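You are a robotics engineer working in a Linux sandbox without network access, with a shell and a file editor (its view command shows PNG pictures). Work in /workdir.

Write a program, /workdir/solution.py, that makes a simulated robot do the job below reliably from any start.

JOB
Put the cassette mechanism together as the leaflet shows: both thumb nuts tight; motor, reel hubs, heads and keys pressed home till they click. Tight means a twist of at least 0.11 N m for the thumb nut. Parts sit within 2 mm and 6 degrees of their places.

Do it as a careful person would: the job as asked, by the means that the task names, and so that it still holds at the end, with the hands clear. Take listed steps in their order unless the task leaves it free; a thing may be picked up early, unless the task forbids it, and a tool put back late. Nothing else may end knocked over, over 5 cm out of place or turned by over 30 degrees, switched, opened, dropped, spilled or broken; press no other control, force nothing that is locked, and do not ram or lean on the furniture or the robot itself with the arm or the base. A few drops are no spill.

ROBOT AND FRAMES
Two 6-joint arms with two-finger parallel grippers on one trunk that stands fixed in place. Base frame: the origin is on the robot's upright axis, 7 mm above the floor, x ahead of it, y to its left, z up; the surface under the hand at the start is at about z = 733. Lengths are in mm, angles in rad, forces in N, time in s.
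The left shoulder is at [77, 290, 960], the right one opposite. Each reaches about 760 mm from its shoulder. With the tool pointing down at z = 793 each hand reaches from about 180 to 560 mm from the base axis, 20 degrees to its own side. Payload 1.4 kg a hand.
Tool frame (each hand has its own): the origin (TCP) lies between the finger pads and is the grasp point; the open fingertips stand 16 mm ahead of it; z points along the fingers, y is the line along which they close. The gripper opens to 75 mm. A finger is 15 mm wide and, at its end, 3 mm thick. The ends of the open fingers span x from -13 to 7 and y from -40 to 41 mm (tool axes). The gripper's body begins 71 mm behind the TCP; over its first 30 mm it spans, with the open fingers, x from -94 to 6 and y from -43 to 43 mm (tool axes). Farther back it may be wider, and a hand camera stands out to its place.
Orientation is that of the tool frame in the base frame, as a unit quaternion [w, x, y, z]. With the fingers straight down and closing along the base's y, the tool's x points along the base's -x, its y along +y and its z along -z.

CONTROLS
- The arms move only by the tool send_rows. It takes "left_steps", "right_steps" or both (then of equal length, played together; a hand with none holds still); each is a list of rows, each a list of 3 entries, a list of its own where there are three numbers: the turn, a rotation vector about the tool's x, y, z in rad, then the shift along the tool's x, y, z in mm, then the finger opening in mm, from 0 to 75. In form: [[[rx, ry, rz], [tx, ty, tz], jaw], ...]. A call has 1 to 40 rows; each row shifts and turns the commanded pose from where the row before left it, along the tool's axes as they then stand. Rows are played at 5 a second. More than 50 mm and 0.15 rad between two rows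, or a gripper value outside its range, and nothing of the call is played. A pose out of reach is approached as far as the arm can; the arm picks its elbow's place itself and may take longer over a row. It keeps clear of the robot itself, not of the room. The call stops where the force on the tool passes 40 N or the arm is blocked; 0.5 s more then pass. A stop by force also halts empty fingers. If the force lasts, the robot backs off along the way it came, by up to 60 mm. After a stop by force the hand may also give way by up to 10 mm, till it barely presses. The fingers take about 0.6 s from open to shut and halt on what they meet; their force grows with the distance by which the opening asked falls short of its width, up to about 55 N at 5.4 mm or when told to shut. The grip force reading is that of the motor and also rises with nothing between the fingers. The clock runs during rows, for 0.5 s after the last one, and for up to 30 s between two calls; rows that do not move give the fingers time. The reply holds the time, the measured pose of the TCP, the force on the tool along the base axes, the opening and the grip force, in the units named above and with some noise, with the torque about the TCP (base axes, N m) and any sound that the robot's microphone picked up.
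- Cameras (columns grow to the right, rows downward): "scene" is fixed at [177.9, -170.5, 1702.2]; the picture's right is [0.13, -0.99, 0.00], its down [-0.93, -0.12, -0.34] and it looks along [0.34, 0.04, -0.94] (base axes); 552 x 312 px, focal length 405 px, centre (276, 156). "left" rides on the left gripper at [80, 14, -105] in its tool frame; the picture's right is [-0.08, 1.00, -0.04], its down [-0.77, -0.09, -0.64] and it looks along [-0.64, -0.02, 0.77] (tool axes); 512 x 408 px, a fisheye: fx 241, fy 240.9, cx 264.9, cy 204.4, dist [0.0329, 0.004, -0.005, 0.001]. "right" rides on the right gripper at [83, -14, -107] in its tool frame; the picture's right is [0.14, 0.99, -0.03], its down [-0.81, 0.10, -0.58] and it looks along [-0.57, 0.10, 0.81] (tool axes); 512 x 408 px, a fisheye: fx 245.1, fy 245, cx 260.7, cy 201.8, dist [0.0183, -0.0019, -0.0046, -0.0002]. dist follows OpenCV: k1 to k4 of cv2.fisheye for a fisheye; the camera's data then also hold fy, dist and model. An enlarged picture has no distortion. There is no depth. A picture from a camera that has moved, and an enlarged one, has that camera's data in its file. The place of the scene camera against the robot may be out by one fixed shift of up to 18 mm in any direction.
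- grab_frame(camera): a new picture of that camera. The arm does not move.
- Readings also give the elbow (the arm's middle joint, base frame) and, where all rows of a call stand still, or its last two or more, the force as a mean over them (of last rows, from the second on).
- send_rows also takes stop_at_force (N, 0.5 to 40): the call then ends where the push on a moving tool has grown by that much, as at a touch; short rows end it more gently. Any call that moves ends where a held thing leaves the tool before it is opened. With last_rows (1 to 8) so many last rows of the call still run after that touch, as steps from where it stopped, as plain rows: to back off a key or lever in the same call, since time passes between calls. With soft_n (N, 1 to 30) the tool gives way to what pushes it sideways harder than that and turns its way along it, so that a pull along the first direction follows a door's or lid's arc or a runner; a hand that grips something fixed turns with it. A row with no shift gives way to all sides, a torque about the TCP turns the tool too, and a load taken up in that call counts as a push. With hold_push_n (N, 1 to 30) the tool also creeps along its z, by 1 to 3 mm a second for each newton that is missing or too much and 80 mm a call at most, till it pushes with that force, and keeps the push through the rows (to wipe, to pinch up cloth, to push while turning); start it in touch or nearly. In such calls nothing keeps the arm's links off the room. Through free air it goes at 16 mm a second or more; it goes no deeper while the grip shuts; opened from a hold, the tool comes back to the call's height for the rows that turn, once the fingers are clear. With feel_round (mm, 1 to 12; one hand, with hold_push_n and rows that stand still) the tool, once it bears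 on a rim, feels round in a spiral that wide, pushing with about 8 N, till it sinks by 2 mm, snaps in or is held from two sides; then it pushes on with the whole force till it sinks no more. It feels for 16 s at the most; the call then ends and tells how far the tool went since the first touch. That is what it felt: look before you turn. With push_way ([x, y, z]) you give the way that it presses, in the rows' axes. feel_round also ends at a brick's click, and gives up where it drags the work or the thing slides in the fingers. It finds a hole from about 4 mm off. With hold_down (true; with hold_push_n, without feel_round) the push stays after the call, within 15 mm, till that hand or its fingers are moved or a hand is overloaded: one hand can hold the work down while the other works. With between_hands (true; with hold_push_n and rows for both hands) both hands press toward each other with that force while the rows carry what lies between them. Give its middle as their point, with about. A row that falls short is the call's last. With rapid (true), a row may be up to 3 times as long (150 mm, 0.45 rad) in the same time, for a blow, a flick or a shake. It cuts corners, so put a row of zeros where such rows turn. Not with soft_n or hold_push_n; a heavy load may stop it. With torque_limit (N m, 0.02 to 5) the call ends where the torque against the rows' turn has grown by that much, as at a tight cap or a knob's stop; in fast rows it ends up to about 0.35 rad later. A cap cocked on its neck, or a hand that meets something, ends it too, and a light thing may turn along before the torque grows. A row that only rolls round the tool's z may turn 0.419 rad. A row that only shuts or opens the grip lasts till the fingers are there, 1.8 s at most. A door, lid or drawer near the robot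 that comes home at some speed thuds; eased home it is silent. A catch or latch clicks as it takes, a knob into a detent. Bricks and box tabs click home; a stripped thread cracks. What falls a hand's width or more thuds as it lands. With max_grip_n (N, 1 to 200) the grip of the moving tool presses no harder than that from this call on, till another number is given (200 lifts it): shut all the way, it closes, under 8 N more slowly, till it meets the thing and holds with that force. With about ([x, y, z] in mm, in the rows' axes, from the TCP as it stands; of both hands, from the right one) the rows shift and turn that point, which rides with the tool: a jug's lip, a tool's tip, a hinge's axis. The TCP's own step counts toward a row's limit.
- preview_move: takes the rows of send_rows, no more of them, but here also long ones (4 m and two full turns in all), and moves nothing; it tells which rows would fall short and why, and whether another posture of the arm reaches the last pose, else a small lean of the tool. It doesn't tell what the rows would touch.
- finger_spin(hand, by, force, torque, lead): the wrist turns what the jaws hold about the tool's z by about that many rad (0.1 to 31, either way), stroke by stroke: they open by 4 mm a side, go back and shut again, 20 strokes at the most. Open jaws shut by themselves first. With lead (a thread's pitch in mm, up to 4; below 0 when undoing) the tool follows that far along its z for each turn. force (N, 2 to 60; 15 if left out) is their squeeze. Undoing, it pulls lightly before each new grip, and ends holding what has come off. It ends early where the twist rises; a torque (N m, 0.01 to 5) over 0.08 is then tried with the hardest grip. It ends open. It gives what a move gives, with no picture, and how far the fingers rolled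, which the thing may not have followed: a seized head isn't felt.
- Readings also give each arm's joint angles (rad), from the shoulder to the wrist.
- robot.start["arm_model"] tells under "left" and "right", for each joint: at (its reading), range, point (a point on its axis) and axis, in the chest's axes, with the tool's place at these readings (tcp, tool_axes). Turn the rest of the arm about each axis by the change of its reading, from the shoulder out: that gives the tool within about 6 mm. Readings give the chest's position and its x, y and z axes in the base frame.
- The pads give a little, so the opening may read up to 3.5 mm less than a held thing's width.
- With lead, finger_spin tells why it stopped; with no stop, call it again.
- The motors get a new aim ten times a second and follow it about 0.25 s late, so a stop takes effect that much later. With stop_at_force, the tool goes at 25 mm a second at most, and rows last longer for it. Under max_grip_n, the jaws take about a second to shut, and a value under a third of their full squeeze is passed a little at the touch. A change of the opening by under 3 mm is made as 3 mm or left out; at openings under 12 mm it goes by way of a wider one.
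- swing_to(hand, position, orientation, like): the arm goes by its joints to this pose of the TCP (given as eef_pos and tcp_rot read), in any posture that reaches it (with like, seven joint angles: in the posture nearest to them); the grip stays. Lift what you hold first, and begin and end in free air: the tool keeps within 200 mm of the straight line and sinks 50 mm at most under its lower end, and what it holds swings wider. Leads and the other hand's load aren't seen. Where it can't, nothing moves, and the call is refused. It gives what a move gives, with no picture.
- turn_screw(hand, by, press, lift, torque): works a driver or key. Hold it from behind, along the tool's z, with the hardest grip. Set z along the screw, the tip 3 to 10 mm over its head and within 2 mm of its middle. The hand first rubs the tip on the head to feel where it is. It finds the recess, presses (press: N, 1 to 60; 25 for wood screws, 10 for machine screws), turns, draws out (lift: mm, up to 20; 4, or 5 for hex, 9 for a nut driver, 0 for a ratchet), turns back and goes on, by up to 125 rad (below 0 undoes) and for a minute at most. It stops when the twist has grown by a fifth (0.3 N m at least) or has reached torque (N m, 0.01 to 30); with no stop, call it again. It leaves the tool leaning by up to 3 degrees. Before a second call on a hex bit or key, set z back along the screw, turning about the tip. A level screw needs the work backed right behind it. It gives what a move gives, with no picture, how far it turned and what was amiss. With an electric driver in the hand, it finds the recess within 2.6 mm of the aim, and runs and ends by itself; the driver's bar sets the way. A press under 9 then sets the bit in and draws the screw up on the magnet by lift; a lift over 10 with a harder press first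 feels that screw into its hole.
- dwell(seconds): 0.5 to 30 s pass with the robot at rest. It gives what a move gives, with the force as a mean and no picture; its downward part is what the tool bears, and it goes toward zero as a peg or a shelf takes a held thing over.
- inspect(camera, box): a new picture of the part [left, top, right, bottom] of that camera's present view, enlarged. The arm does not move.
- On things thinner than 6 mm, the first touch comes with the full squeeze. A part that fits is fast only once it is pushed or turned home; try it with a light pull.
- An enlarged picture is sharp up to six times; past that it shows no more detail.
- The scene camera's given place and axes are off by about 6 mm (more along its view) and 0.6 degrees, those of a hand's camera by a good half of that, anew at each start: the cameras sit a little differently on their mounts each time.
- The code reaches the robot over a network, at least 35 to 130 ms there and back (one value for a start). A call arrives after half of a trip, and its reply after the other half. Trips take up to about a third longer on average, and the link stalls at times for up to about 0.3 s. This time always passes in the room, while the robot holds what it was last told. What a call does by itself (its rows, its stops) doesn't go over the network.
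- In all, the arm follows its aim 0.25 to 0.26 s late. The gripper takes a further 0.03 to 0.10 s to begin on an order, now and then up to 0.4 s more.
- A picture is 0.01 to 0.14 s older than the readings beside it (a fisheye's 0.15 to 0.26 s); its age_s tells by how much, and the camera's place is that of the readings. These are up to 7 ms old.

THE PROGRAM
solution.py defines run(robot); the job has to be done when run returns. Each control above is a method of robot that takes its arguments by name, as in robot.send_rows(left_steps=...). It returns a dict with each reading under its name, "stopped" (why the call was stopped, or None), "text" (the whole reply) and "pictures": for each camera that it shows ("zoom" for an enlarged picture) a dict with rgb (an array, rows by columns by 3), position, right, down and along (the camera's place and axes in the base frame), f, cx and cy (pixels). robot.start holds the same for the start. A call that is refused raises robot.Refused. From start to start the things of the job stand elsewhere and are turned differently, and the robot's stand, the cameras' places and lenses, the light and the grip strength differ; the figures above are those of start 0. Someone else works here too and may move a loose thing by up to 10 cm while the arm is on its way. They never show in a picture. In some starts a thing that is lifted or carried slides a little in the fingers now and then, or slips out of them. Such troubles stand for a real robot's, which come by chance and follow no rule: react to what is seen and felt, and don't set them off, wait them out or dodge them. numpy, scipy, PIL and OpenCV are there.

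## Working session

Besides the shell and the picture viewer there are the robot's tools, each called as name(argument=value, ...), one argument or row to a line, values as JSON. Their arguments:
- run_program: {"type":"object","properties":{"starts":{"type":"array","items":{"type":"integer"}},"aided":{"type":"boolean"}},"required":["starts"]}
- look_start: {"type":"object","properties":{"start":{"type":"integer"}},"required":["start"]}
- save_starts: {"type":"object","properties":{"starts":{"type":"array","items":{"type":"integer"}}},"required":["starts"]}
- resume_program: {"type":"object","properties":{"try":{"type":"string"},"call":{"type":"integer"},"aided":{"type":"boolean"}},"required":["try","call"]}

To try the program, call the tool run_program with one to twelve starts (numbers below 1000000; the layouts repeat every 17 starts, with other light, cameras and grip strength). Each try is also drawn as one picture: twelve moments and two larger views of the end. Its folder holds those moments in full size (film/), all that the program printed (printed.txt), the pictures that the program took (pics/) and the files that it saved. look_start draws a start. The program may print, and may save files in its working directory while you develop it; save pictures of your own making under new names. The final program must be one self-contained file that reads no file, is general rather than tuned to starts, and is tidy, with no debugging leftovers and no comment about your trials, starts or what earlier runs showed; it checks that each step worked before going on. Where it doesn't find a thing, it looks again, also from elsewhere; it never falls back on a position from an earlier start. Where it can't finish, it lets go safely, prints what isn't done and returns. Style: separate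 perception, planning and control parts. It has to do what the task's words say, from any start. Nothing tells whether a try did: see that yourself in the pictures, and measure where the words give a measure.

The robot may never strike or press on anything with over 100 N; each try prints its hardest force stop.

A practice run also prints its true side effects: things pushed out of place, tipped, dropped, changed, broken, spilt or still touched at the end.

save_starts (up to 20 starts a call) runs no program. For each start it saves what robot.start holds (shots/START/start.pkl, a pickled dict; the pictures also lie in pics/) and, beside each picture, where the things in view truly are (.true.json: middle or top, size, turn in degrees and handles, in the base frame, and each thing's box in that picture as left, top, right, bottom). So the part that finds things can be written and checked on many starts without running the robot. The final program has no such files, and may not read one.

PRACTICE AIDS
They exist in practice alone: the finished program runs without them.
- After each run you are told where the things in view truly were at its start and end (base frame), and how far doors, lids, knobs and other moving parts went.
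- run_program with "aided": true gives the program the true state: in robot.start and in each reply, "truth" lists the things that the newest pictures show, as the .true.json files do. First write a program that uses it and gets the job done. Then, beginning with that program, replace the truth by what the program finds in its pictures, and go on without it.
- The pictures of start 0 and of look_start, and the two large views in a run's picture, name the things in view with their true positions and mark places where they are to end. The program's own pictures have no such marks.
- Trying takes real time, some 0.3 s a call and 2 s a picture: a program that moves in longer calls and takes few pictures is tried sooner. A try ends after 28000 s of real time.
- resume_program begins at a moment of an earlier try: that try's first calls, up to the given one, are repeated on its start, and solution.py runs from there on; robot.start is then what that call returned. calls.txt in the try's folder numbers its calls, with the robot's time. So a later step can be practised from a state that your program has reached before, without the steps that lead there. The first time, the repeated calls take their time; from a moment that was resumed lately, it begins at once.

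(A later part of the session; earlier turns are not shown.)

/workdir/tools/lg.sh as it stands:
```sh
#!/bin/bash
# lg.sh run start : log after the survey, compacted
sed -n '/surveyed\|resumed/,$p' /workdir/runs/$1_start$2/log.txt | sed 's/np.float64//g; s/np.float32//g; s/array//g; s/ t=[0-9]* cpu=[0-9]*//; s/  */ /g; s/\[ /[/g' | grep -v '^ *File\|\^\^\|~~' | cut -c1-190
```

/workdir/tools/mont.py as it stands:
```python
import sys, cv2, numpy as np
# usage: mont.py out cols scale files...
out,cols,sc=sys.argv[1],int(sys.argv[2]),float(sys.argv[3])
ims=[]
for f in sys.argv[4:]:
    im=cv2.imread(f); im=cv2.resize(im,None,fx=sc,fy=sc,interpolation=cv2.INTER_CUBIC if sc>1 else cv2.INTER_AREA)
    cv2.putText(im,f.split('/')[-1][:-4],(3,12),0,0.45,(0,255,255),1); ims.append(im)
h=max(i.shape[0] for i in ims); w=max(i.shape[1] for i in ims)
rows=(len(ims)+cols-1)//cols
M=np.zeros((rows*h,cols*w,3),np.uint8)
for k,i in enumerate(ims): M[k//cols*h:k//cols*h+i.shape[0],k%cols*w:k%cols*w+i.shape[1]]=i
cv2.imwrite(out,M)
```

run_program(
  starts=[35,38,39,44,45,46],
  aided=true,
)

```text
start 35: the program ran to its end; ended at 5003 s after 2094 calls; force stops 0; side effects: none; picture: runs/029_start35/film.png
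truly, at the start (base frame, mm): flywheel middle [563.0, 264.0, 751.0], turned 54.0 degrees; idler gear middle [305.0, -59.0, 760.0], turned 56.0 degrees; cam gear middle [432.0, 110.0, 760.0], turned -47.0 degrees; reel gear middle [464.0, 198.0, 760.0], turned -90.0 degrees; reel gear middle [341.0, 250.0, 760.0], turned -73.0 degrees; deck plate middle [334.0, 138.0, 767.0], turned 91.0 degrees; pinch roller middle [420.0, -383.0, 759.0], turned 83.0 degrees; drive motor middle [240.0, -17.0, 759.0], turned 71.0 degrees; thumb nut middle [255.0, -310.0, 759.0], turned 0.0 degrees; reel hub middle [364.0, 29.0, 760.0], turned 28.0 degrees; thumb nut middle [292.0, -289.0, 759.0], turned 166.0 degrees; reel hub middle [544.0, -174.0, 752.0], turned -22.0 degrees; play head middle [321.0, 3.0, 759.0], turned -162.0 degrees; erase head middle [357.0, -269.0, 758.0], turned -109.0 degrees; record key cap middle [256.0, -427.0, 758.0], turned -63.0 degrees; play key cap middle [505.0, -468.0, 751.0], turned 113.0 degrees
truly, at the end (base frame, mm): flywheel middle [414.0, -143.0, 768.0], turned 15.0 degrees; idler gear middle [438.0, -117.0, 769.0], turned 48.0 degrees; cam gear middle [436.0, -30.0, 772.0], turned 113.0 degrees; reel gear middle [457.0, -54.0, 772.0], turned -107.0 degrees; reel gear middle [451.0, -93.0, 770.0], turned -173.0 degrees; deck plate middle [451.0, -70.0, 783.0], turned -99.0 degrees; drive motor middle [460.0, -162.0, 775.0], turned 108.0 degrees; thumb nut middle [462.0, -123.0, 784.0], turned 15.0 degrees; reel hub middle [457.0, -54.0, 788.0], turned 24.0 degrees; thumb nut middle [470.0, -23.0, 787.0], turned -141.0 degrees; reel hub middle [451.0, -94.0, 786.0], turned 34.0 degrees; play head middle [321.0, 2.0, 759.0], turned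 -162.0 degrees; erase head middle [411.0, -39.0, 779.0], turned -99.0 degrees; record key cap middle [256.0, -431.0, 756.0], turned -79.0 degrees; play key cap middle [505.0, -468.0, 751.0], turned 113.0 degrees; wind key cap middle [244.0, -345.0, 760.0], turned -56.0 degrees
erase head: the chassis can't be made out; trying again
erase head: the chassis can't be made out; trying again
erase head: no erase head was found; trying again
erase head: no erase head was found; trying again
erase head: no erase head was found; trying again
if os.path.exists('/workdir/STOP') or os.path.exists('STOP') or s.r.get('time',0)>LIMIT: raise RuntimeError('stopped by me')
RuntimeError: stopped by me
#2094 t=5003 cpu=2453 END

start 38: the program ran to its end; ended at 1876 s after 985 calls; force stops 2, the hardest at 40 N; side effects: none; picture: runs/029_start38/film.png
truly, at the start (base frame, mm): flywheel middle [455.0, 347.0, 746.0], turned -111.0 degrees; idler gear middle [528.0, 337.0, 737.0], turned 86.0 degrees; cam gear middle [496.0, 148.0, 746.0], turned -112.0 degrees; reel gear middle [537.0, 28.0, 746.0], turned 172.0 degrees; reel gear middle [344.0, 332.0, 746.0], turned 49.0 degrees; deck plate middle [303.0, 221.0, 754.0], turned 86.0 degrees; pinch roller middle [340.0, -228.0, 745.0], turned -15.0 degrees; drive motor middle [237.0, 112.0, 749.0], turned -72.0 degrees; thumb nut middle [390.0, 126.0, 745.0], turned 115.0 degrees; reel hub middle [531.0, -220.0, 747.0], turned 93.0 degrees; thumb nut middle [337.0, -98.0, 745.0], turned -107.0 degrees; reel hub middle [467.0, -259.0, 747.0], turned 68.0 degrees; play head middle [601.0, -189.0, 736.0], turned -134.0 degrees; erase head middle [322.0, 43.0, 744.0], turned -167.0 degrees; record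 key cap middle [490.0, -177.0, 746.0], turned 133.0 degrees; wind key cap middle [334.0, -160.0, 746.0], turned 166.0 degrees
truly, at the end (base frame, mm): flywheel middle [446.0, -65.0, 756.0], turned 19.0 degrees; idler gear middle [462.0, -31.0, 754.0], turned 93.0 degrees; cam gear middle [435.0, 55.0, 754.0], turned -121.0 degrees; reel gear middle [469.0, -3.0, 754.0], turned -163.0 degrees; reel gear middle [463.0, 39.0, 754.0], turned 87.0 degrees; deck plate middle [461.0, 20.0, 766.0], turned -83.0 degrees; pinch roller middle [369.0, -176.0, 745.0], turned -31.0 degrees; drive motor middle [497.0, -70.0, 762.0], turned 131.0 degrees; thumb nut middle [488.0, -29.0, 769.0], turned 71.0 degrees; reel hub middle [463.0, 39.0, 771.0], turned 145.0 degrees; thumb nut middle [466.0, 74.0, 769.0], turned 162.0 degrees; reel hub middle [468.0, -3.0, 771.0], turned 102.0 degrees; play head middle [415.0, 11.0, 758.0], turned -83.0 degrees; erase head middle [411.0, 40.0, 758.0], turned -84.0 degrees; record key cap middle [490.0, -177.0, 746.0], turned 133.0 degrees; wind key cap middle [334.0, -160.0, 746.0], turned 166.0 degrees
idler gear: the right arm was stopped: stopped in row 3 (right hand): the held thing left the tool; the commanded pose is now the measured one; trying
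pinch roller: the pinch roller isn't where it was; trying again
pinch roller: the pinch roller isn't where it was; trying again
pinch roller: the pinch roller isn't where it was; trying again
pinch roller: the pinch roller isn't where it was; trying again
if NF[0]>MAXFAIL or len(s.failed)>=5: raise RuntimeError('too many setbacks')
RuntimeError: too many setbacks
#985 t=1875 cpu=147 END

start 39: the program ran to its end; ended at 2023 s after 1109 calls; force stops 0; side effects: none; picture: runs/029_start39/film.png
truly, at the start (base frame, mm): flywheel middle [377.0, -111.0, 752.0], turned -129.0 degrees; idler gear middle [498.0, 63.0, 752.0], turned 157.0 degrees; cam gear middle [527.0, 219.0, 750.0], turned -83.0 degrees; reel gear middle [334.0, 377.0, 752.0], turned 120.0 degrees; reel gear middle [426.0, 275.0, 752.0], turned 176.0 degrees; deck plate middle [284.0, 264.0, 761.0], turned 92.0 degrees; pinch roller middle [506.0, -282.0, 751.0], turned -79.0 degrees; drive motor middle [506.0, 410.0, 751.0], turned -64.0 degrees; thumb nut middle [271.0, 353.0, 752.0], turned -143.0 degrees; reel hub middle [301.0, -72.0, 753.0], turned 167.0 degrees; thumb nut middle [488.0, -86.0, 752.0], turned 68.0 degrees; reel hub middle [366.0, 173.0, 753.0], turned 64.0 degrees; play head middle [368.0, -285.0, 752.0], turned 121.0 degrees; erase head middle [551.0, -242.0, 742.0], turned 178.0 degrees; record key cap middle [260.0, 36.0, 753.0], turned 143.0 degrees; wind key cap middle [339.0, -221.0, 753.0], turned 171.0 degrees
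truly, at the end (base frame, mm): flywheel middle [407.0, -22.0, 761.0], turned -112.0 degrees; idler gear middle [425.0, 10.0, 760.0], turned 156.0 degrees; cam gear middle [406.0, 98.0, 760.0], turned -75.0 degrees; reel gear middle [433.0, 78.0, 760.0], turned 171.0 degrees; reel gear middle [434.0, 37.0, 760.0], turned -12.0 degrees; deck plate middle [429.0, 61.0, 773.0], turned -88.0 degrees; drive motor middle [456.0, -32.0, 768.0], turned -57.0 degrees; thumb nut middle [439.0, 113.0, 775.0], turned -49.0 degrees; reel hub middle [433.0, 78.0, 777.0], turned 168.0 degrees; thumb nut middle [451.0, 9.0, 775.0], turned 158.0 degrees; reel hub middle [434.0, 37.0, 777.0], turned -14.0 degrees; play head middle [382.0, 55.0, 765.0], turned -88.0 degrees; erase head middle [381.0, 85.0, 765.0], turned -90.0 degrees; record key cap middle [347.0, 100.0, 764.0], turned 92.0 degrees; wind key cap middle [348.0, 72.0, 764.0], turned -88.0 degrees; play key cap middle [349.0, 45.0, 764.0], turned -88.0 degrees
play head: the chassis can't be made out; trying again
play head: the chassis can't be made out; trying again
play head: the chassis can't be made out; trying again
#1109 t=2023 cpu=229 END

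start 44: the program ran to its end; ended at 1831 s after 962 calls; force stops 0; side effects: none; picture: runs/029_start44/film.png
truly, at the start (base frame, mm): flywheel middle [509.0, 312.0, 754.0], turned -11.0 degrees; idler gear middle [380.0, 60.0, 754.0], turned 155.0 degrees; cam gear middle [535.0, 99.0, 754.0], turned -83.0 degrees; reel gear middle [421.0, 324.0, 754.0], turned -108.0 degrees; reel gear middle [530.0, 183.0, 754.0], turned -146.0 degrees; deck plate middle [404.0, 227.0, 762.0], turned -99.0 degrees; pinch roller middle [411.0, -379.0, 745.0], turned 114.0 degrees; drive motor middle [620.0, 280.0, 762.0], turned -96.0 degrees; thumb nut middle [418.0, -223.0, 754.0], turned 116.0 degrees; reel hub middle [545.0, -261.0, 755.0], turned 80.0 degrees; thumb nut middle [307.0, -214.0, 754.0], turned -6.0 degrees; reel hub middle [569.0, -207.0, 755.0], turned 92.0 degrees; play head middle [500.0, -399.0, 745.0], turned -35.0 degrees; erase head middle [502.0, -213.0, 753.0], turned -147.0 degrees; record key cap middle [304.0, -1.0, 753.0], turned -152.0 degrees; wind key cap middle [535.0, -170.0, 755.0], turned 47.0 degrees
truly, at the end (base frame, mm): flywheel middle [467.0, -73.0, 762.0], turned 99.0 degrees; idler gear middle [492.0, -46.0, 762.0], turned 59.0 degrees; cam gear middle [490.0, 43.0, 762.0], turned -107.0 degrees; reel gear middle [512.0, 19.0, 762.0], turned -96.0 degrees; reel gear middle [505.0, -21.0, 762.0], turned -168.0 degrees; deck plate middle [505.0, 3.0, 774.0], turned -99.0 degrees; pinch roller middle [454.0, -22.0, 769.0], turned 117.0 degrees; drive motor middle [514.0, -92.0, 770.0], turned -106.0 degrees; thumb nut middle [525.0, 51.0, 777.0], turned 71.0 degrees; reel hub middle [512.0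, 19.0, 779.0], turned 95.0 degrees; thumb nut middle [516.0, -51.0, 777.0], turned -48.0 degrees; reel hub middle [506.0, -21.0, 779.0], turned 114.0 degrees; play head middle [459.0, 7.0, 767.0], turned -96.0 degrees; erase head middle [464.0, 35.0, 767.0], turned -101.0 degrees; record key cap middle [434.0, 56.0, 765.0], turned -99.0 degrees; wind key cap middle [429.0, 29.0, 765.0], turned -99.0 degrees
idler gear: the idler gear isn't in the fingers as it should be; trying again
idler gear: the idler gear isn't in the fingers as it should be; trying again
play head: the left arm was stopped: stopped in row 4 (left hand): the held thing left the tool; the commanded pose is now the measured one; trying ag
#962 t=1831 cpu=168 END

start 45: the program ran to its end; ended at 1765 s after 951 calls; force stops 0; side effects: none; picture: runs/029_start45/film.png
truly, at the start (base frame, mm): flywheel middle [471.0, 287.0, 747.0], turned 137.0 degrees; idler gear middle [504.0, 389.0, 739.0], turned -155.0 degrees; cam gear middle [205.0, 10.0, 739.0], turned 32.0 degrees; reel gear middle [463.0, 152.0, 747.0], turned -58.0 degrees; reel gear middle [323.0, 396.0, 739.0], turned -178.0 degrees; deck plate middle [282.0, 244.0, 755.0], turned 76.0 degrees; pinch roller middle [516.0, -308.0, 738.0], turned -68.0 degrees; drive motor middle [268.0, 337.0, 755.0], turned -2.0 degrees; thumb nut middle [351.0, -82.0, 747.0], turned -73.0 degrees; reel hub middle [265.0, -340.0, 740.0], turned 120.0 degrees; thumb nut middle [215.0, -174.0, 738.0], turned -105.0 degrees; reel hub middle [519.0, -77.0, 740.0], turned 107.0 degrees; play head middle [514.0, -264.0, 747.0], turned -75.0 degrees; erase head middle [240.0, -102.0, 746.0], turned -84.0 degrees; record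 key cap middle [487.0, 84.0, 748.0], turned 34.0 degrees; wind key cap middle [253.0, -260.0, 748.0], turned -143.0 degrees
truly, at the end (base frame, mm): flywheel middle [387.0, -25.0, 755.0], turned -67.0 degrees; idler gear middle [404.0, 6.0, 755.0], turned -5.0 degrees; cam gear middle [385.0, 89.0, 755.0], turned -121.0 degrees; reel gear middle [411.0, 71.0, 755.0], turned -62.0 degrees; reel gear middle [412.0, 31.0, 755.0], turned 42.0 degrees; deck plate middle [407.0, 54.0, 767.0], turned -88.0 degrees; pinch roller middle [364.0, 20.0, 761.0], turned -20.0 degrees; drive motor middle [435.0, -34.0, 764.0], turned 163.0 degrees; thumb nut middle [416.0, 103.0, 769.0], turned -38.0 degrees; reel hub middle [413.0, 31.0, 771.0], turned -57.0 degrees; thumb nut middle [429.0, 5.0, 769.0], turned 162.0 degrees; reel hub middle [411.0, 71.0, 771.0], turned 88.0 degrees; play head middle [363.0, 48.0, 759.0], turned -90.0 degrees; erase head middle [362.0, 76.0, 760.0], turned -90.0 degrees; record key cap middle [329.0, 90.0, 758.0], turned -88.0 degrees; wind key cap middle [331.0, 64.0, 758.0], turned -87.0 degrees
#951 t=1765 cpu=139 END

start 46: the program ran to its end; ended at 439 s after 236 calls; force stops 0; side effects: none; picture: runs/029_start46/film.png
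truly, at the start (base frame, mm): flywheel middle [263.0, -13.0, 758.0], turned 39.0 degrees; idler gear middle [280.0, -84.0, 758.0], turned -42.0 degrees; cam gear middle [524.0, 163.0, 758.0], turned -130.0 degrees; reel gear middle [522.0, 102.0, 758.0], turned -143.0 degrees; reel gear middle [438.0, 227.0, 749.0], turned -44.0 degrees; deck plate middle [324.0, 87.0, 765.0], turned 85.0 degrees; drive motor middle [261.0, -208.0, 765.0], turned 81.0 degrees; thumb nut middle [489.0, -3.0, 757.0], turned 175.0 degrees; reel hub middle [460.0, -320.0, 758.0], turned -19.0 degrees; thumb nut middle [473.0, -508.0, 749.0], turned 65.0 degrees; play head middle [253.0, -493.0, 749.0], turned -167.0 degrees; erase head middle [290.0, -489.0, 748.0], turned -168.0 degrees; record key cap middle [308.0, -161.0, 758.0], turned 66.0 degrees; wind key cap middle [499.0, -322.0, 758.0], turned 161.0 degrees; play key cap middle [285.0, -277.0, 758.0], turned 156.0 degrees; stop key cap middle [519.0, -135.0, 758.0], turned 62.0 degrees
truly, at the end (base frame, mm): flywheel middle [263.0, -13.0, 758.0], turned 39.0 degrees; idler gear middle [427.0, -166.0, 765.0], turned -155.0 degrees; cam gear middle [418.0, -81.0, 765.0], turned -177.0 degrees; reel gear middle [441.0, -103.0, 765.0], turned -167.0 degrees; reel gear middle [438.0, -141.0, 765.0], turned 78.0 degrees; deck plate middle [324.0, 87.0, 765.0], turned 85.0 degrees; pinch roller middle [533.0, -239.0, 748.0], turned -125.0 degrees; drive motor middle [306.0, -226.0, 765.0], turned 82.0 degrees; thumb nut middle [489.0, -3.0, 757.0], turned 175.0 degrees; reel hub middle [460.0, -320.0, 758.0], turned -19.0 degrees; thumb nut middle [473.0, -508.0, 749.0], turned 65.0 degrees; play head middle [253.0,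 -493.0, 749.0], turned -167.0 degrees; erase head middle [290.0, -489.0, 748.0], turned -168.0 degrees; record key cap middle [308.0, -161.0, 758.0], turned 66.0 degrees; wind key cap middle [499.0, -322.0, 758.0], turned 161.0 degrees; play key cap middle [285.0, -277.0, 758.0], turned 156.0 degrees
motor: the motor isn't where it was; trying again
motor: the motor isn't where it was; trying again
motor: the motor isn't where it was; trying again
motor: the motor isn't where it was; trying again
motor: the motor isn't where it was; trying again
if NF[0]>MAXFAIL or len(s.failed)>=5: raise RuntimeError('too many setbacks')
RuntimeError: too many setbacks
#236 t=439 cpu=65 END
```

```bash
cd /workdir && tools/lg.sh 029 35 | head -5; sed -i "s#sed -n '/surveyed\\\\|resumed/#sed -n '/=====\\\\|resumed/#" tools/lg.sh; cat tools/lg.sh; tools/lg.sh 029 35 | grep "=====\|CHECK\|PLAN\|again\|nearness" | cut -c1-150 | head -70
```

```text
#!/bin/bash
# lg.sh run start : log after the survey, compacted
sed -n '/=====\|resumed/,$p' /workdir/runs/$1_start$2/log.txt | sed 's/np.float64//g; s/np.float32//g; s/array//g; s/ t=[0-9]* cpu=[0-9]*//; s/  */ /g; s/\[ /[/g' | grep -v '^ *File\|\^\^\|~~' | cut -c1-190
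#96 ===== 0 reel gear
#96 PLAN reel gear [463.38 197.83 751.98] ('left', (10.4), (20.4), 'cost', (1.8), 'tilt', 0, None)
#103 nearness 1.6 grip 57.6
#120 CHECK proud -1.07 fast False truth [[447.0, -56.0, 767.0], [341.0, 250.0, 760.0]]
#120 ===== 1 reel gear
#120 PLAN reel gear [340.83 248.75 751.99] ('left', (10.4), (20.4), 'cost', (2.5), 'tilt', 22, None)
#126 nearness 1.8 grip 58.4
#143 CHECK proud -0.23 fast False truth [[446.0, -55.0, 767.0], [443.0, -95.0, 767.0]]
#143 ===== 2 idler gear
#143 PLAN idler gear [304.81 -59.65 752.04] ('right', (10.4), (20.4), 'cost', (1.8), 'tilt', 0, None)
#150 nearness 0.7 grip 57.4
#166 CHECK proud 0.63 fast False truth [[433.0, -120.0, 767.0]]
#166 ===== 3 cam gear
#166 PLAN cam gear [431.12 109.16 751.94] ('left', (10.4), (20.4), 'cost', (1.8), 'tilt', 0, None)
#173 nearness 1.2 grip 57.7
#190 CHECK proud 0.32 fast False truth [[422.0, -33.0, 767.0]]
#190 ===== 4 motor
#190 PLAN motor [240.72 -19.02 743.57] ('right', (28.3), (38.3), 'cost', (1.2), 'tilt', -1, None)
#199 nearness 0.7 grip 58.6
#224 CHECK proud -1.4 fast True truth [[458.0, -163.0, 775.0]]
#224 ===== 5 flywheel
#227 PLAN flywheel [563.17 265.17 743.75] ('left', (10.4), (20.4), 'cost', (4.9), 'tilt', 22, None)
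#233 nearness 1.2 grip 58.5
#251 CHECK proud 4.0 fast False truth [[411.0, -148.0, 767.0]]
#251 PLAN flywheel [410.64 -149.04 759.44] ('right', (10.4), (20.4), 'cost', (2.9), 'tilt', 0, None)
#266 CHECK proud -0.11 fast False truth [[412.0, -148.0, 767.0]]
#266 ===== 6 deck plate
#266 PLAN deck plate [329.54 139.9 761.67] ('right', (4.5), (14.5), 'cost', (1.5), 'tilt', 15, (([312., -346., 772.]), 15))
#272 nearness -1.5 grip 58.0
#282 PLAN deck plate [331.18 -347.65 752.14] ('right', (4.5), (14.5), 'cost', (1.3), 'tilt', 8, None)
#288 nearness 1.2 grip 58.3
#305 CHECK proud -0.41 fast False truth [[440.0, -72.0, 779.0]]
#305 ===== 7 thumb nut
#305 PLAN thumb nut [289.57 -288.55 751.91] ('right', (18.2), (28.2), 'cost', (1.5), 'tilt', 0, None)
#313 nearness 0.6 grip 57.9
#329 CHECK proud 4.46 fast False truth [[255.0, -310.0, 759.0], [456.0, -23.0, 787.0]]
#442 CHECK proud -0.58 fast True truth [[255.0, -310.0, 759.0], [456.0, -22.0, 782.0]]
#442 ===== 8 thumb nut
#444 PLAN thumb nut [255.52 -309.43 751.97] ('right', (18.2), (28.2), 'cost', (1.6), 'tilt', 0, None)
#450 nearness 0.8 grip 58.3
#466 CHECK proud 5.1 fast False truth [[457.0, -123.0, 787.0], [456.0, -23.0, 782.0]]
#580 CHECK proud -1.34 fast True truth [[457.0, -123.0, 782.0], [456.0, -23.0, 782.0]]
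#580 ===== 9 reel hub
#580 PLAN reel hub [363.25 28.87 751.95] ('right', (9.7), (19.7), 'cost', (1.7), 'tilt', 7, None)
#586 nearness -0.3 grip 58.0
#603 CHECK proud -0.5 fast True truth [[446.0, -55.0, 783.0], [544.0, -174.0, 752.0]]
#603 ===== 10 reel hub
#603 PLAN reel hub [542.46 -172.89 743.44] ('right', (9.7), (19.7), 'cost', (1.9), 'tilt', 7, None)
#609 nearness 0.3 grip 58.5
#626 CHECK proud -0.44 fast True truth [[446.0, -55.0, 783.0], [444.0, -95.0, 783.0]]
#626 ===== 11 erase head
#626 PLAN erase head [352.28 -268.83 756.76] ('right', (11.3), (21.3), 'cost', (1.1), 'tilt', 0, (([352., -362., 770.]), 0))
#632 nearness 0.5 grip 57.8
#642 PLAN erase head [353.77 -356.57 756.8 ] ('right', (11.3), (21.3), 'cost', (4.6), 'tilt', -37, None)
#648 nearness 1.8 grip 57.9
erase head: the erase head didn't find its seat; trying again
#733 PLAN erase head [351.35 -357.69 756.82] ('right', (11.3), (21.3), 'cost', (6.6), 'tilt', -37, None)
#739 nearness 2.0 grip 57.7
erase head: the chassis can't be made out; trying again
#839 PLAN erase head [351.33 -357.79 756.83] ('right', (11.3), (21.3), 'cost', (8.6), 'tilt', -37, None)
#849 nearness 2.2 grip 58.0
erase head: the chassis can't be made out; trying again
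erase head: no erase head was found; trying again
erase head: no erase head was found; trying again
erase head: no erase head was found; trying again
 say('=====',k,s.seat.kind); old(s); save(s.station,ORDER,f'seat{k}')
```

View /workdir/runs/029_start45/film.png

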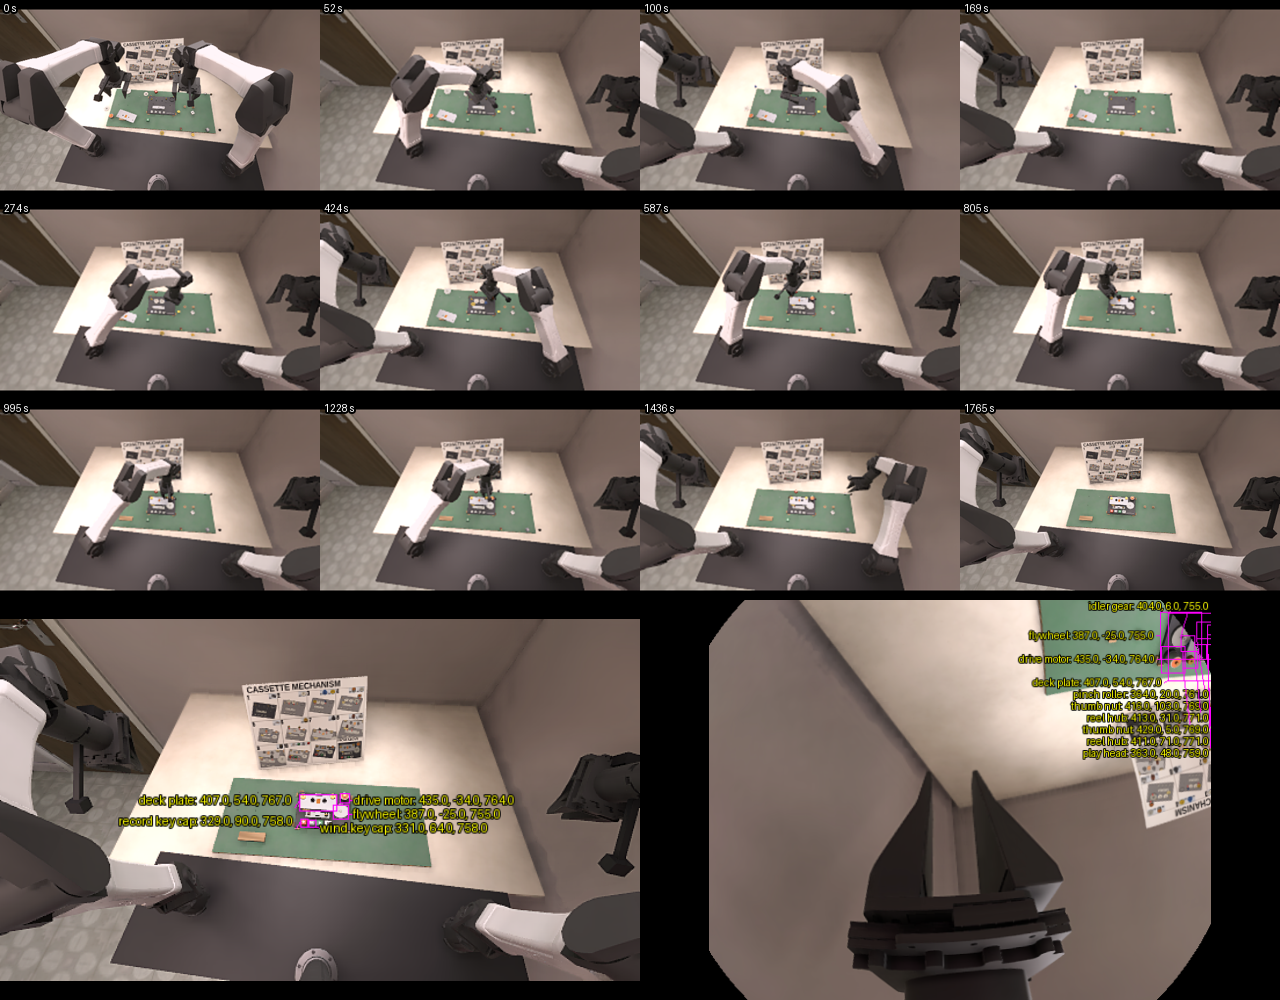

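```bash
cd /workdir && ls -l --time-style=full-iso runs/029*/log.txt | cut -c30-; tools/lg.sh 029 35 | sed -n '/^#642 PLAN/,/^#945/p' | grep -v "spot\|tile" | cut -c1-130 | head -190
```

```text
95 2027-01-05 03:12:52.578461866 +0000 runs/029_start35/log.txt
53 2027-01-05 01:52:08.514510286 +0000 runs/029_start38/log.txt
52 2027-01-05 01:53:01.303212784 +0000 runs/029_start39/log.txt
86 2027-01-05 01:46:33.967230179 +0000 runs/029_start44/log.txt
04 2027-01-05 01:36:11.375258139 +0000 runs/029_start45/log.txt
29 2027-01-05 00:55:22.122569494 +0000 runs/029_start46/log.txt
#642 PLAN erase head [353.77 -356.57 756.8 ] ('right', (11.3), (21.3), 'cost', (4.6), 'tilt', -37, None)
#645 lying 0.9 [2.3 -1. -0.1] [0. 2. -0.]
#646 desc [-1.1 0.7 0.7] Fz 2.6
#647 lying 0.86 [-0.1 -0.1 0. ] [0. -2. 0.]
#648 fingers 0 -> 9.9 [-0.6 -0.1 -0. ]
#648 nearness 1.8 grip 57.9
#650 held 0.89 [-0.5 0.2 0.2] [-3. 0. -3.]
#653 held 0.89 [-0.3 0. 0.5] [-0. -0. -0.]
#654 seat 0.73 ch [-0.5 0.7 -0.2] OFF [-0.13 0.61 13.22] [1. 0.6 0.8]
#655 desc [-0.1 -1.2 -0.5] Fz 0.6
#656 desc [-1.3 1.3 -0.4] Fz 2.6
#657 desc [1. 0.1 0.5] Fz 0.3
#658 desc [-0.5 -0.5 -0. ] Fz -0.1
#660 seat 0.73 ch [-0.6 -0.6 0. ] OFF [0.65 0.16 6.8 ] [0.2 0. -0.1]
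#661 sink [2.7 1.5 -2. ] F [-0.9 -1.4 2.6]
#662 wiggle 5 [0.9 -2.2 -0.5] F [-1.3 0.4 2.7]
#664 seat 0.71 ch [2.5 1.4 -0.8] OFF [-1.41 2.57 5.4 ] [0.9 0.6 0. ]
#665 desc [0.6 -0.6 -0.3] Fz 0.7
#666 desc [-0. -0.1 -0. ] Fz 0.6
#668 seat 0.73 ch [0.4 0.3 0. ] OFF [-0.29 -0.3 6.78] [-0.2 0.1 0.1]
#669 sink [3.1 2.1 -1.9] F [-0.4 -0.2 2.3]
#670 wiggle 5 [0.5 -1.7 -0.8] F [-0.3 0.1 2.4]
#672 seat 0.72 ch [1.5 0.6 -1.1] OFF [-2.37 3.13 5.45] [1. 0.9 0. ]
#673 desc [-0.8 -0.4 -0.7] Fz 0.8
#674 desc [0.3 0.6 -0.1] Fz 1.0
#676 seat 0.72 ch [-0.4 -0.3 -0.2] OFF [-0.02 0.7 6.96] [0.3 0.1 -0.2]
#677 sink [2.8 1.2 -1.8] F [-0.9 -0.8 2. ]
#678 wiggle 5 [0.6 -2.2 -0.9] F [0.9 -0.2 1.9]
#680 seat 0.72 ch [2.4 0.9 -1.4] OFF [-0.93 3.6 5.85] [1. 1.2 -0.5]
#681 desc [0.3 -0.3 0.3] Fz 0.4
#683 seat 0.72 ch [0.5 0.3 -0. ] OFF [-0.07 0.17 7.22] [0.1 0.1 -0.2]
#684 sink [-0.7 0.9 -2.6] F [-0.7 -1.3 4.4]
#685 wiggle 5 [0.2 -1.2 -0.7] F [1.9 0.7 1.9]
#687 seat 0.7 ch [1.1 -0. -0.9] OFF [-2.01 -0.38 4.81] [-0.5 0.5 -0.5]
#688 desc [-0.7 0.5 0.3] Fz 0.8
#689 desc [0. 0.3 -0.2] Fz 1.1
#690 held 0.9 [0.1 -0. -0.2] [-0. -0. -1.]
#691 seat 0.72 ch [0.3 -0.1 -0.2] OFF [-0.34 0.01 6.87] [0.4 -0.1 0.5]
#692 sink [1.8 2.5 -1.5] F [-1.2 -0.5 1.6]
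#693 wiggle 5 [1.5 -3. -0.1] F [4.4 0.8 1.1]
#695 seat 0.69 ch [1.8 0.8 -0.3] OFF [-2.11 3.84 5.76] [0.8 0.9 0.5]
#696 desc [-0.2 -0.3 -0.1] Fz 1.1
#698 seat 0.73 ch [-0.1 0.1 0.2] OFF [0.54 -0.31 6.54] [-0. -0.2 0.1]
#699 sink [3. 2.5 -1.3] F [1.5 -0.5 1.4]
#700 wiggle 5 [0.8 -2.3 -0.8] F [-0.8 0.5 2.7]
#702 seat 0.72 ch [1.9 0.6 -0.8] OFF [-1.83 2.22 5.41] [0.7 0.5 0.1]
#703 desc [-0.8 -0.3 -0.8] Fz 0.8
#705 seat 0.72 ch [-0.1 -0.1 -0. ] OFF [0.24 -0.65 6.09] [-0.1 -0. -0.2]
#706 sink [2.2 3.2 -1.3] F [-3. -2.7 4.2]
#707 wiggle 5 [0.7 -2.6 -0.3] F [-1.1 0.2 1.7]
#709 seat 0.71 ch [1.3 -0.1 -0.7] OFF [-1.98 2.61 5.56] [0.8 0.9 0. ]
#710 desc [-0.1 0.2 0.4] Fz 0.3
#712 seat 0.72 ch [0.3 0.2 0. ] OFF [-0.43 -0.34 7.25] [-0.2 0.1 0.1]
#713 sink [2.8 1.7 -1.7] F [-0.8 -1. 2.1]
#714 wiggle 5 [1.1 -2.4 -1.3] F [-4.2 0.2 4. ]
#716 seat 0.72 ch [2. 0.9 -1. ] OFF [-0.04 3.03 5.43] [0.6 0.5 -0.1]
#717 desc [0.1 0.4 -0.1] Fz 0.5
#719 seat 0.73 ch [-0.1 0.4 -0.1] OFF [-0.07 -0.4 6.86] [-0.1 -0. 0.1]
#720 sink [-0.4 0.7 -2. ] F [-0.8 -1.4 5.2]
#721 wiggle 5 [0.2 -2. -1. ] F [-0.5 1.4 2.1]
#722 held 0.85 [-0.1 0. 0.2] [-0. 0. 1.]
#723 seat 0.7 ch [1.6 -0.2 -0.9] OFF [-2.59 -0.3 4.92] [-0.7 0.7 -0.4]
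erase head: the erase head didn't find its seat; trying again
#728 sink [0. 0.6 -8.5] F [-0.2 0.4 1. ]
#730 fingers 16.3 -> 15.8 [0. 0. -0.1]
#733 PLAN erase head [351.35 -357.69 756.82] ('right', (11.3), (21.3), 'cost', (6.6), 'tilt', -37, None)
#736 lying 0.9 [1.3 -1.2 -1.3] [0. 2. -0.]
#737 desc [-0.4 0.5 0.8] Fz 2.1
#738 lying 0.88 [-0.2 0.2 0.3] [-0. -2. 0.]
#739 fingers 0 -> 9.9 [0.2 0.1 -0.1]
#739 nearness 2.0 grip 57.7
#741 held 0.9 [0.1 0.1 0.3] [-3. 1. -4.]
#744 held 0.92 [-0.3 0.1 0.4] [-0. -0. -0.]
#745 seat 0.76 ch [0.1 0.4 -0.3] OFF [0.17 0.26 12.92] [0.7 0.7 0.4]
#746 desc [-0.3 0. -0.9] Fz 1.6
#748 seat 0.74 ch [-0.7 -0.5 0.1] OFF [0.45 0.03 5.89] [-0.3 -0. -0.2]
#749 sink [3.1 1.9 -0.7] F [-1.4 -0.6 2.5]
#750 wiggle 5 [1.1 -1.9 -0.9] F [0.2 0.1 0.8]
#752 seat 0.73 ch [1.9 0.7 -0.8] OFF [-1.86 3.88 5.46] [0.7 0.9 -0. ]
#753 desc [-0.1 0.1 0.5] Fz 0.8
#755 seat 0.74 ch [0.7 0.3 -0. ] OFF [-0.67 -0.48 7.37] [-0.2 0.2 0.2]
#756 desc [0.6 -0. -0.9] Fz 0.5
#758 seat 0.72 ch [-0.5 -0.3 -0.1] OFF [0.49 0.8 6.06] [-0. -0.3 -0.1]
#759 desc [-0.5 0.1 -0.4] Fz 0.7
#761 seat 0.72 ch [0.1 0.3 0. ] OFF [-0.22 -0.79 6.39] [-0. 0. -0.2]
#762 sink [0.5 0.4 -1.3] F [-1.8 -0.9 5.2]
#763 wiggle 5 [0.4 -1.9 -0.7] F [-0.7 -0.1 2.3]
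#765 seat 0.72 ch [1.7 0.8 -1. ] OFF [-0.71 -0.4 5.6 ] [0.1 0.6 -0.2]
#765 push 10.0 tool [396.79 -58.88 786.54] F [-0.7 -0.1 2.3]
#765 push 10.0 tool [396.79 -58.88 786.54] F [-0.7 -0.1 2.3]
#765 push 10.0 tool [396.79 -58.88 786.54] F [-0.7 -0.1 2.3]
#765 push 10.0 tool [396.79 -58.88 786.54] F [-0.7 -0.1 2.3]
#765 push 10.0 tool [396.79 -58.88 786.54] F [-0.7 -0.1 2.3]
#765 push 10.0 tool [396.79 -58.88 786.54] F [-0.7 -0.1 2.3]
#765 push 10.0 tool [396.79 -58.88 786.54] F [-0.7 -0.1 2.3]
#765 push 10.0 tool [396.79 -58.88 786.54] F [-0.7 -0.1 2.3]
#766 wiggle 10 [-0.8 0.5 -0.7] F [1.2 -0.1 4.5]
#767 push 10.0 tool [396.7 -59.86 785.89] F [1.6 0.5 6.5]
#768 push 14.0 tool [395.03 -60.18 784.63] F [-0.3 0. 10.1]
#769 push 18.0 tool [393.65 -60.06 784.12] F [-3.8 -0.6 15.8]
#772 held 0.76 [0. -0.1 -0.1] [1. 0. 1.]
#773 seat 0.71 ch [1.5 1. -0.8] OFF [-0.5 -0.39 5.75] [1. 1.3 -1.8]
#774 desc [-0.3 0.4 0. ] Fz 1.4
#775 held 0.91 [0.2 0.1 -0.2] [-1. -0. -1.]
#776 seat 0.73 ch [0.3 0.5 0.3] OFF [-0.59 -0.81 6.74] [0.5 -0. 1.9]
#777 desc [0.4 -0.3 0.6] Fz 0.2
#779 seat 0.74 ch [-0.3 -0.2 -0. ] OFF [0.35 0.63 7.46] [-0.1 0. -0.1]
#780 sink [1.6 1.5 -2.4] F [-1.8 -0.6 1.7]
#781 wiggle 5 [0.6 -1.8 -0.8] F [0.4 0. 3.2]
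#783 seat 0.7 ch [1.6 0.2 -1.2] OFF [-0.43 3.1 5.48] [0.9 0.8 -0.4]
#784 desc [-0. 0.8 0.4] Fz -0.2
#786 seat 0.74 ch [-0.1 -0.1 -0.1] OFF [-0.43 -0.05 7.4 ] [0.2 0.1 0.2]
#787 sink [0. 0.6 -2.5] F [-0.6 -0.4 3.9]
#788 wiggle 5 [0.6 -2.1 -1. ] F [-0.1 0.8 0.6]
#789 held 0.8 [-0.2 0. 0.3] [0. 0. 1.]
#790 seat 0.7 ch [2. 1.1 -0.8] OFF [-2.37 -0.32 4.8 ] [0.1 0.8 -0.1]
#791 desc [-0.3 -0.2 0.5] Fz 0.6
#793 seat 0.73 ch [0.7 -0.3 0. ] OFF [-0.19 0.01 7.46] [0.4 0.1 0.2]
#794 sink [3. 1.9 -2.3] F [-0.7 -0.1 2.4]
#795 wiggle 5 [0.5 -2. -0.8] F [-2.4 0.5 3.2]
#797 seat 0.72 ch [1.9 0.6 -1.4] OFF [-2.44 4.29 5.87] [1.1 1.3 0.1]
#798 desc [0.2 0.2 0.6] Fz 1.3
#800 seat 0.75 ch [0.1 0.1 -0.2] OFF [-0.02 0.05 7.7 ] [0.2 0.2 0.1]
#801 sink [0.5 0.4 -2.6] F [-0.4 -1.4 3.4]
#802 wiggle 5 [0.4 -1.8 -0.6] F [-0.6 -0.2 1.6]
#804 seat 0.72 ch [1.6 0.5 -1.1] OFF [-0.77 -0.36 5.74] [0.2 1.3 -0.1]
#804 push 10.0 tool [396.54 -59.84 786.32] F [-0.6 -0.2 1.6]
#804 push 10.0 tool [396.54 -59.84 786.32] F [-0.6 -0.2 1.6]
#804 push 10.0 tool [396.54 -59.84 786.32] F [-0.6 -0.2 1.6]
#804 push 10.0 tool [396.54 -59.84 786.32] F [-0.6 -0.2 1.6]
#804 push 10.0 tool [396.54 -59.84 786.32] F [-0.6 -0.2 1.6]
#804 push 10.0 tool [396.54 -59.84 786.32] F [-0.6 -0.2 1.6]
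#804 push 10.0 tool [396.54 -59.84 786.32] F [-0.6 -0.2 1.6]
#804 push 10.0 tool [396.54 -59.84 786.32] F [-0.6 -0.2 1.6]
#805 wiggle 10 [0.1 -0.7 -0.8] F [-1.1 0.1 4.9]
#806 push 10.0 tool [396.91 -61.26 785.45] F [-3.2 1.8 7.3]
#807 push 14.0 tool [395.95 -62.05 784.88] F [0.2 1.8 11.7]
#808 push 18.0 tool [395.21 -62.79 783.67] F [-0.2 0.3 16.4]
#811 held 0.79 [0. -0.2 -0.1] [2. 0. 1.]
#812 seat 0.7 ch [0.9 0.5 -0.4] OFF [0.75 -0.38 5.69] [0.3 1.5 -2.8]
#813 desc [0.3 0.2 0.7] Fz 0.6
#814 held 0.95 [0.1 -0.1 -0. ] [1. 0. 1.]
#815 seat 0.73 ch [-0.2 0. 0.1] OFF [0.16 0.41 7.35] [0. -0. -1.3]
#816 sink [2.5 1.6 -2.2] F [-0.2 0.1 2.7]
#817 wiggle 5 [-0. -0.9 -0.3] F [0.2 -0.5 -0.7]
#819 seat 0.71 ch [0.4 -0.4 -0.4] OFF [-0.78 3.51 5.46] [0.3 0.6 -1.4]
#820 desc [-0.9 -0.2 -0.1] Fz 1.0
#821 desc [-0.4 0.1 0. ] Fz 0.3
#823 seat 0.68 ch [-0.6 -0.6 -0.1] OFF [0.36 0.24 6.97] [-0.1 0.2 -0.4]
#824 sink [2.7 1.9 -2. ] F [-1. -0.3 3.2]
#825 wiggle 5 [1.3 -2.6 -0.5] F [-2.8 0.3 1.6]
erase head: the chassis can't be made out; trying again
#832 sink [0.4 0.5 -6.2] F [-1. 1.5 1.6]
#834 fingers 16.3 -> 15.8 [0.4 -0.4 0.4]
#839 PLAN erase head [351.33 -357.79 756.83] ('right', (11.3), (21.3), 'cost', (8.6), 'tilt', -37, None)
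#842 lying 0.87 [2.1 -0.9 -0.5] [0. 2. -0.]
#843 desc [-1.2 -0.3 0.9] Fz 2.5
#844 lying 0.87 [-0.6 0.2 -0.3] [-0. -1. -0.]
#845 desc [0.3 -0.9 1.1] Fz 0.5
#846 lying 0.89 [-0. 0.1 -0.6] [0. 0. -0.]
#847 desc [-0.3 0.3 0.7] Fz 1.8
#848 lying 0.87 [-0.2 -0.1 0.2] [0. -1. -0.]
#849 fingers 0 -> 9.9 [-0.3 0.5 0.1]
#849 nearness 2.2 grip 58.0
#851 held 0.84 [2.1 -0.4 -2.5] [0. 2. -1.]
#854 held 0.95 [-2.3 0.4 3.5] [-0. -2. 0.]
#855 seat 0.7 ch [0.7 1.9 -0.3] OFF [-4.26 -0.29 11. ] [-0.2 2.6 -0.4]
#856 desc [0.2 -0.2 -0.1] Fz 0.9
#857 held 0.95 [-0.2 0.1 0.8] [0. 3. -0.]
#858 seat 0.69 ch [-0.3 -0.2 0.3] OFF [-0.36 0.35 6.24] [0.1 -2.9 0.1]
#859 sink [3. 2.2 -1.7] F [-2.1 -0.8 3.3]
#860 wiggle 5 [0.6 -1.6 -0.7] F [-0.2 -0.7 2.3]
#862 seat 0.73 ch [1.4 0.3 -1. ] OFF [-2.14 4.04 5.15] [1.2 -2. 0.4]
#863 desc [0. -0. -0.5] Fz 1.9
#865 seat 0.73 ch [0.2 0.4 -0.3] OFF [-0.24 -0.36 6.6 ] [0. 0. 0.1]
#866 sink [1.3 1.3 -1.4] F [-1.5 -1.5 3.9]
#867 wiggle 5 [0.5 -2.6 -1. ] F [-2.8 0.6 3.3]
#869 seat 0.74 ch [1.9 0.4 -0.9] OFF [-1.08 1.38 5.46] [0.6 0.9 0.3]
#869 push 10.0 tool [398.96 -61.29 785.56] F [-2.8 0.6 3.3]
#869 push 10.0 tool [398.96 -61.29 785.56] F [-2.8 0.6 3.3]
#869 push 10.0 tool [398.96 -61.29 785.56] F [-2.8 0.6 3.3]
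#869 push 10.0 tool [398.96 -61.29 785.56] F [-2.8 0.6 3.3]
#869 push 10.0 tool [398.96 -61.29 785.56] F [-2.8 0.6 3.3]
#869 push 10.0 tool [398.96 -61.29 785.56] F [-2.8 0.6 3.3]
#869 push 10.0 tool [398.96 -61.29 785.56] F [-2.8 0.6 3.3]
#869 push 10.0 tool [398.96 -61.29 785.56] F [-2.8 0.6 3.3]
#870 wiggle 10 [0. -0.5 -0.5] F [-0.2 0.1 4.3]
#871 push 10.0 tool [399.2 -61.95 784.87] F [1.5 1.1 7.7]
#872 push 14.0 tool [398.43 -62.73 784.14] F [-0.2 2. 9.8]
#873 push 18.0 tool [397.39 -63.71 783.1 ] F [-2.8 1.3 16.5]
```

```bash
cd /workdir && ls runs/029_start35/ov | sed -n '/^065/,/^069/p' | tr '\n' ' '; cd runs/029_start35/ov && python3 /workdir/tools/mont.py /tmp/m.png 3 1 0667* 0668* 0671* 0672* 0772* 0773*; cd /workdir; tools/lg.sh 029 35 | sed -n '/^#873 push/,$p' | grep -v "spot\|tile\|push 10" | cut -c1-130 | head -60
```

```text
0650_held.jpg 0653_held.jpg 0654_seat.jpg 0659_held.jpg 0660_seat.jpg 0663_held.jpg 0664_seat.jpg 0667_held.jpg 0668_seat.jpg 0671_held.jpg 0672_seat.jpg 0675_held.jpg 0676_seat.jpg 0679_held.jpg 0680_seat.jpg 0682_held.jpg 0683_seat.jpg 0686_held.jpg 0687_seat.jpg 0690_held.jpg #873 push 18.0 tool [397.39 -63.71 783.1 ] F [-2.8 1.3 16.5]
#876 held 0.95 [-0.1 0.3 0.1] [-3. -0. -3.]
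#877 seat 0.76 ch [1.2 0.3 -0.5] OFF [-0.15 1.3 5.56] [1.4 1.5 4.5]
#878 desc [0.7 0.2 0.9] Fz 1.0
#879 desc [-0.2 -0.1 -0.5] Fz 0.9
#880 held 0.77 [0.5 -0.1 -0.8] [-0. 0. -0.]
#881 seat 0.72 ch [-0.7 -1. 0. ] OFF [1.76 0.7 6.34] [0.2 -0. -0.1]
#882 desc [-0.7 -0.1 0.5] Fz 0.6
#883 held 0.76 [-0.3 0.1 0.4] [-1. 0. 0.]
#884 seat 0.72 ch [0.4 0.2 0.3] OFF [-0.73 -0.99 7. ] [-0.5 -0. 0.2]
#885 desc [-0.3 -0.4 -1.4] Fz 2.3
#886 held 0.76 [0. -0.1 0.1] [1. 1. -0.]
#887 seat 0.65 ch [0.4 0.8 -0.7] OFF [0.03 -0.98 6.06] [0.7 -1.4 -0.2]
#888 desc [0.1 0.3 -0.7] Fz 1.8
#889 held 0.76 [0.1 -0. -0.2] [0. -0. -0.]
#890 seat 0.73 ch [-1. -0.4 0.2] OFF [0.96 0.53 5.97] [-0.2 0.5 -0.1]
#891 desc [0.8 0.7 0.9] Fz 0.2
#892 desc [-1. -0.3 0.1] Fz 1.6
#893 desc [0.4 0.9 0.4] Fz 1.1
#894 desc [-0.2 -0.1 0.7] Fz 0.7
#895 held 0.75 [-0.1 0. 0.3] [0. 1. 0.]
#896 seat 0.73 ch [0.8 0.2 0.6] OFF [-0.94 -0.42 6.86] [-0.3 -1.5 -0.4]
#897 sink [0.5 0.9 -2.3] F [-2.3 -1.5 4.1]
#898 wiggle 5 [0.9 -2. -0.4] F [-0.9 0.8 2.9]
#899 held 0.66 [0.2 -0. -0.3] [-0. 1. -0.]
#900 seat 0.72 ch [1.4 0.5 -1.2] OFF [-0.08 0.73 5.49] [0.3 -1.1 -0.2]
#901 wiggle 10 [0. -0.8 -0.9] F [0.5 0.3 4.5]
#903 push 14.0 tool [396.03 -62.39 783.55] F [-2. 1. 10.7]
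#904 push 18.0 tool [395.1 -62.22 783.14] F [-1. 0.2 12.9]
#908 seat 0.63 ch [0.9 0.5 -0.5] OFF [1.58 0.54 5.13] [0.4 -0.8 -1. ]
#909 desc [-0.1 -0.8 -0.3] Fz 1.1
#910 held 0.69 [-0.4 -0.2 0.4] [2. -2. 2.]
#911 seat 0.72 ch [-0.5 0.2 -0.3] OFF [0.77 0.03 6.92] [-0.3 2.2 -3.1]
#912 sink [-0.2 1. -2.3] F [-1.2 -1.2 4.4]
#913 wiggle 5 [0.7 -1.7 -0.6] F [1.5 0.4 0. ]
#914 held 0.72 [-0.2 -0. -0.1] [0. -3. 0.]
#915 seat 0.69 ch [1.5 0.2 -1.1] OFF [-1.19 0.26 5.45] [-0.6 5.6 -3.2]
#916 wiggle 10 [0.1 -0.2 -2.3] F [-0.6 0.5 4.2]
#918 push 14.0 tool [396.58 -61.86 781.23] F [-0.3 0.6 11. ]
#919 push 18.0 tool [394.24 -61.9 778.61] F [2.6 1.4 13.1]
#922 held 0.49 [-0.2 0. 0.4] [-0. -0. -0.]
#923 seat 0.67 ch [1.5 0.2 -0.5] OFF [-2.95 0.03 1.43] [0.4 5.5 -2.7]
#924 desc [-1.4 1.8 -1.5] Fz -1.6
#925 desc [-1.4 1.5 -0.4] Fz -2.1
#926 desc [-1.3 1.5 -0.1] Fz -1.7
#927 desc [-1.1 1.4 -0.3] Fz -1.2
#928 desc [-1.1 1. 0.4] Fz -2.0
#929 desc [-1. 0.8 0. ] Fz -0.8
#930 desc [-0.9 1. 0.1] Fz -1.1
#931 desc [-0.8 0.8 0.1] Fz -1.9
#932 desc [-0.8 0.8 0.2] Fz -0.7
#933 desc [-0.9 0.5 1. ] Fz -1.7
#934 held 0.71 [0.4 -0.1 -0.3] [1. 3. 1.]
#935 seat 0.49 ch [2. -0.1 4. ] OFF [-2.16 -0.61 3.78] [-0.3 -2.7 -1.3]
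#936 desc [-0.4 1.3 1.2] Fz -0.8
#937 desc [-0.3 1.2 0.8] Fz -0.4
#938 desc [-0.4 1.2 0.1] Fz -1.2
#939 desc [-0.4 1.4 0.8] Fz -0.5
#940 desc [-0.4 1.1 1.4] Fz -1.9
#941 held 0.74 [0. -0. -0.] [0. 0. 0.]
```

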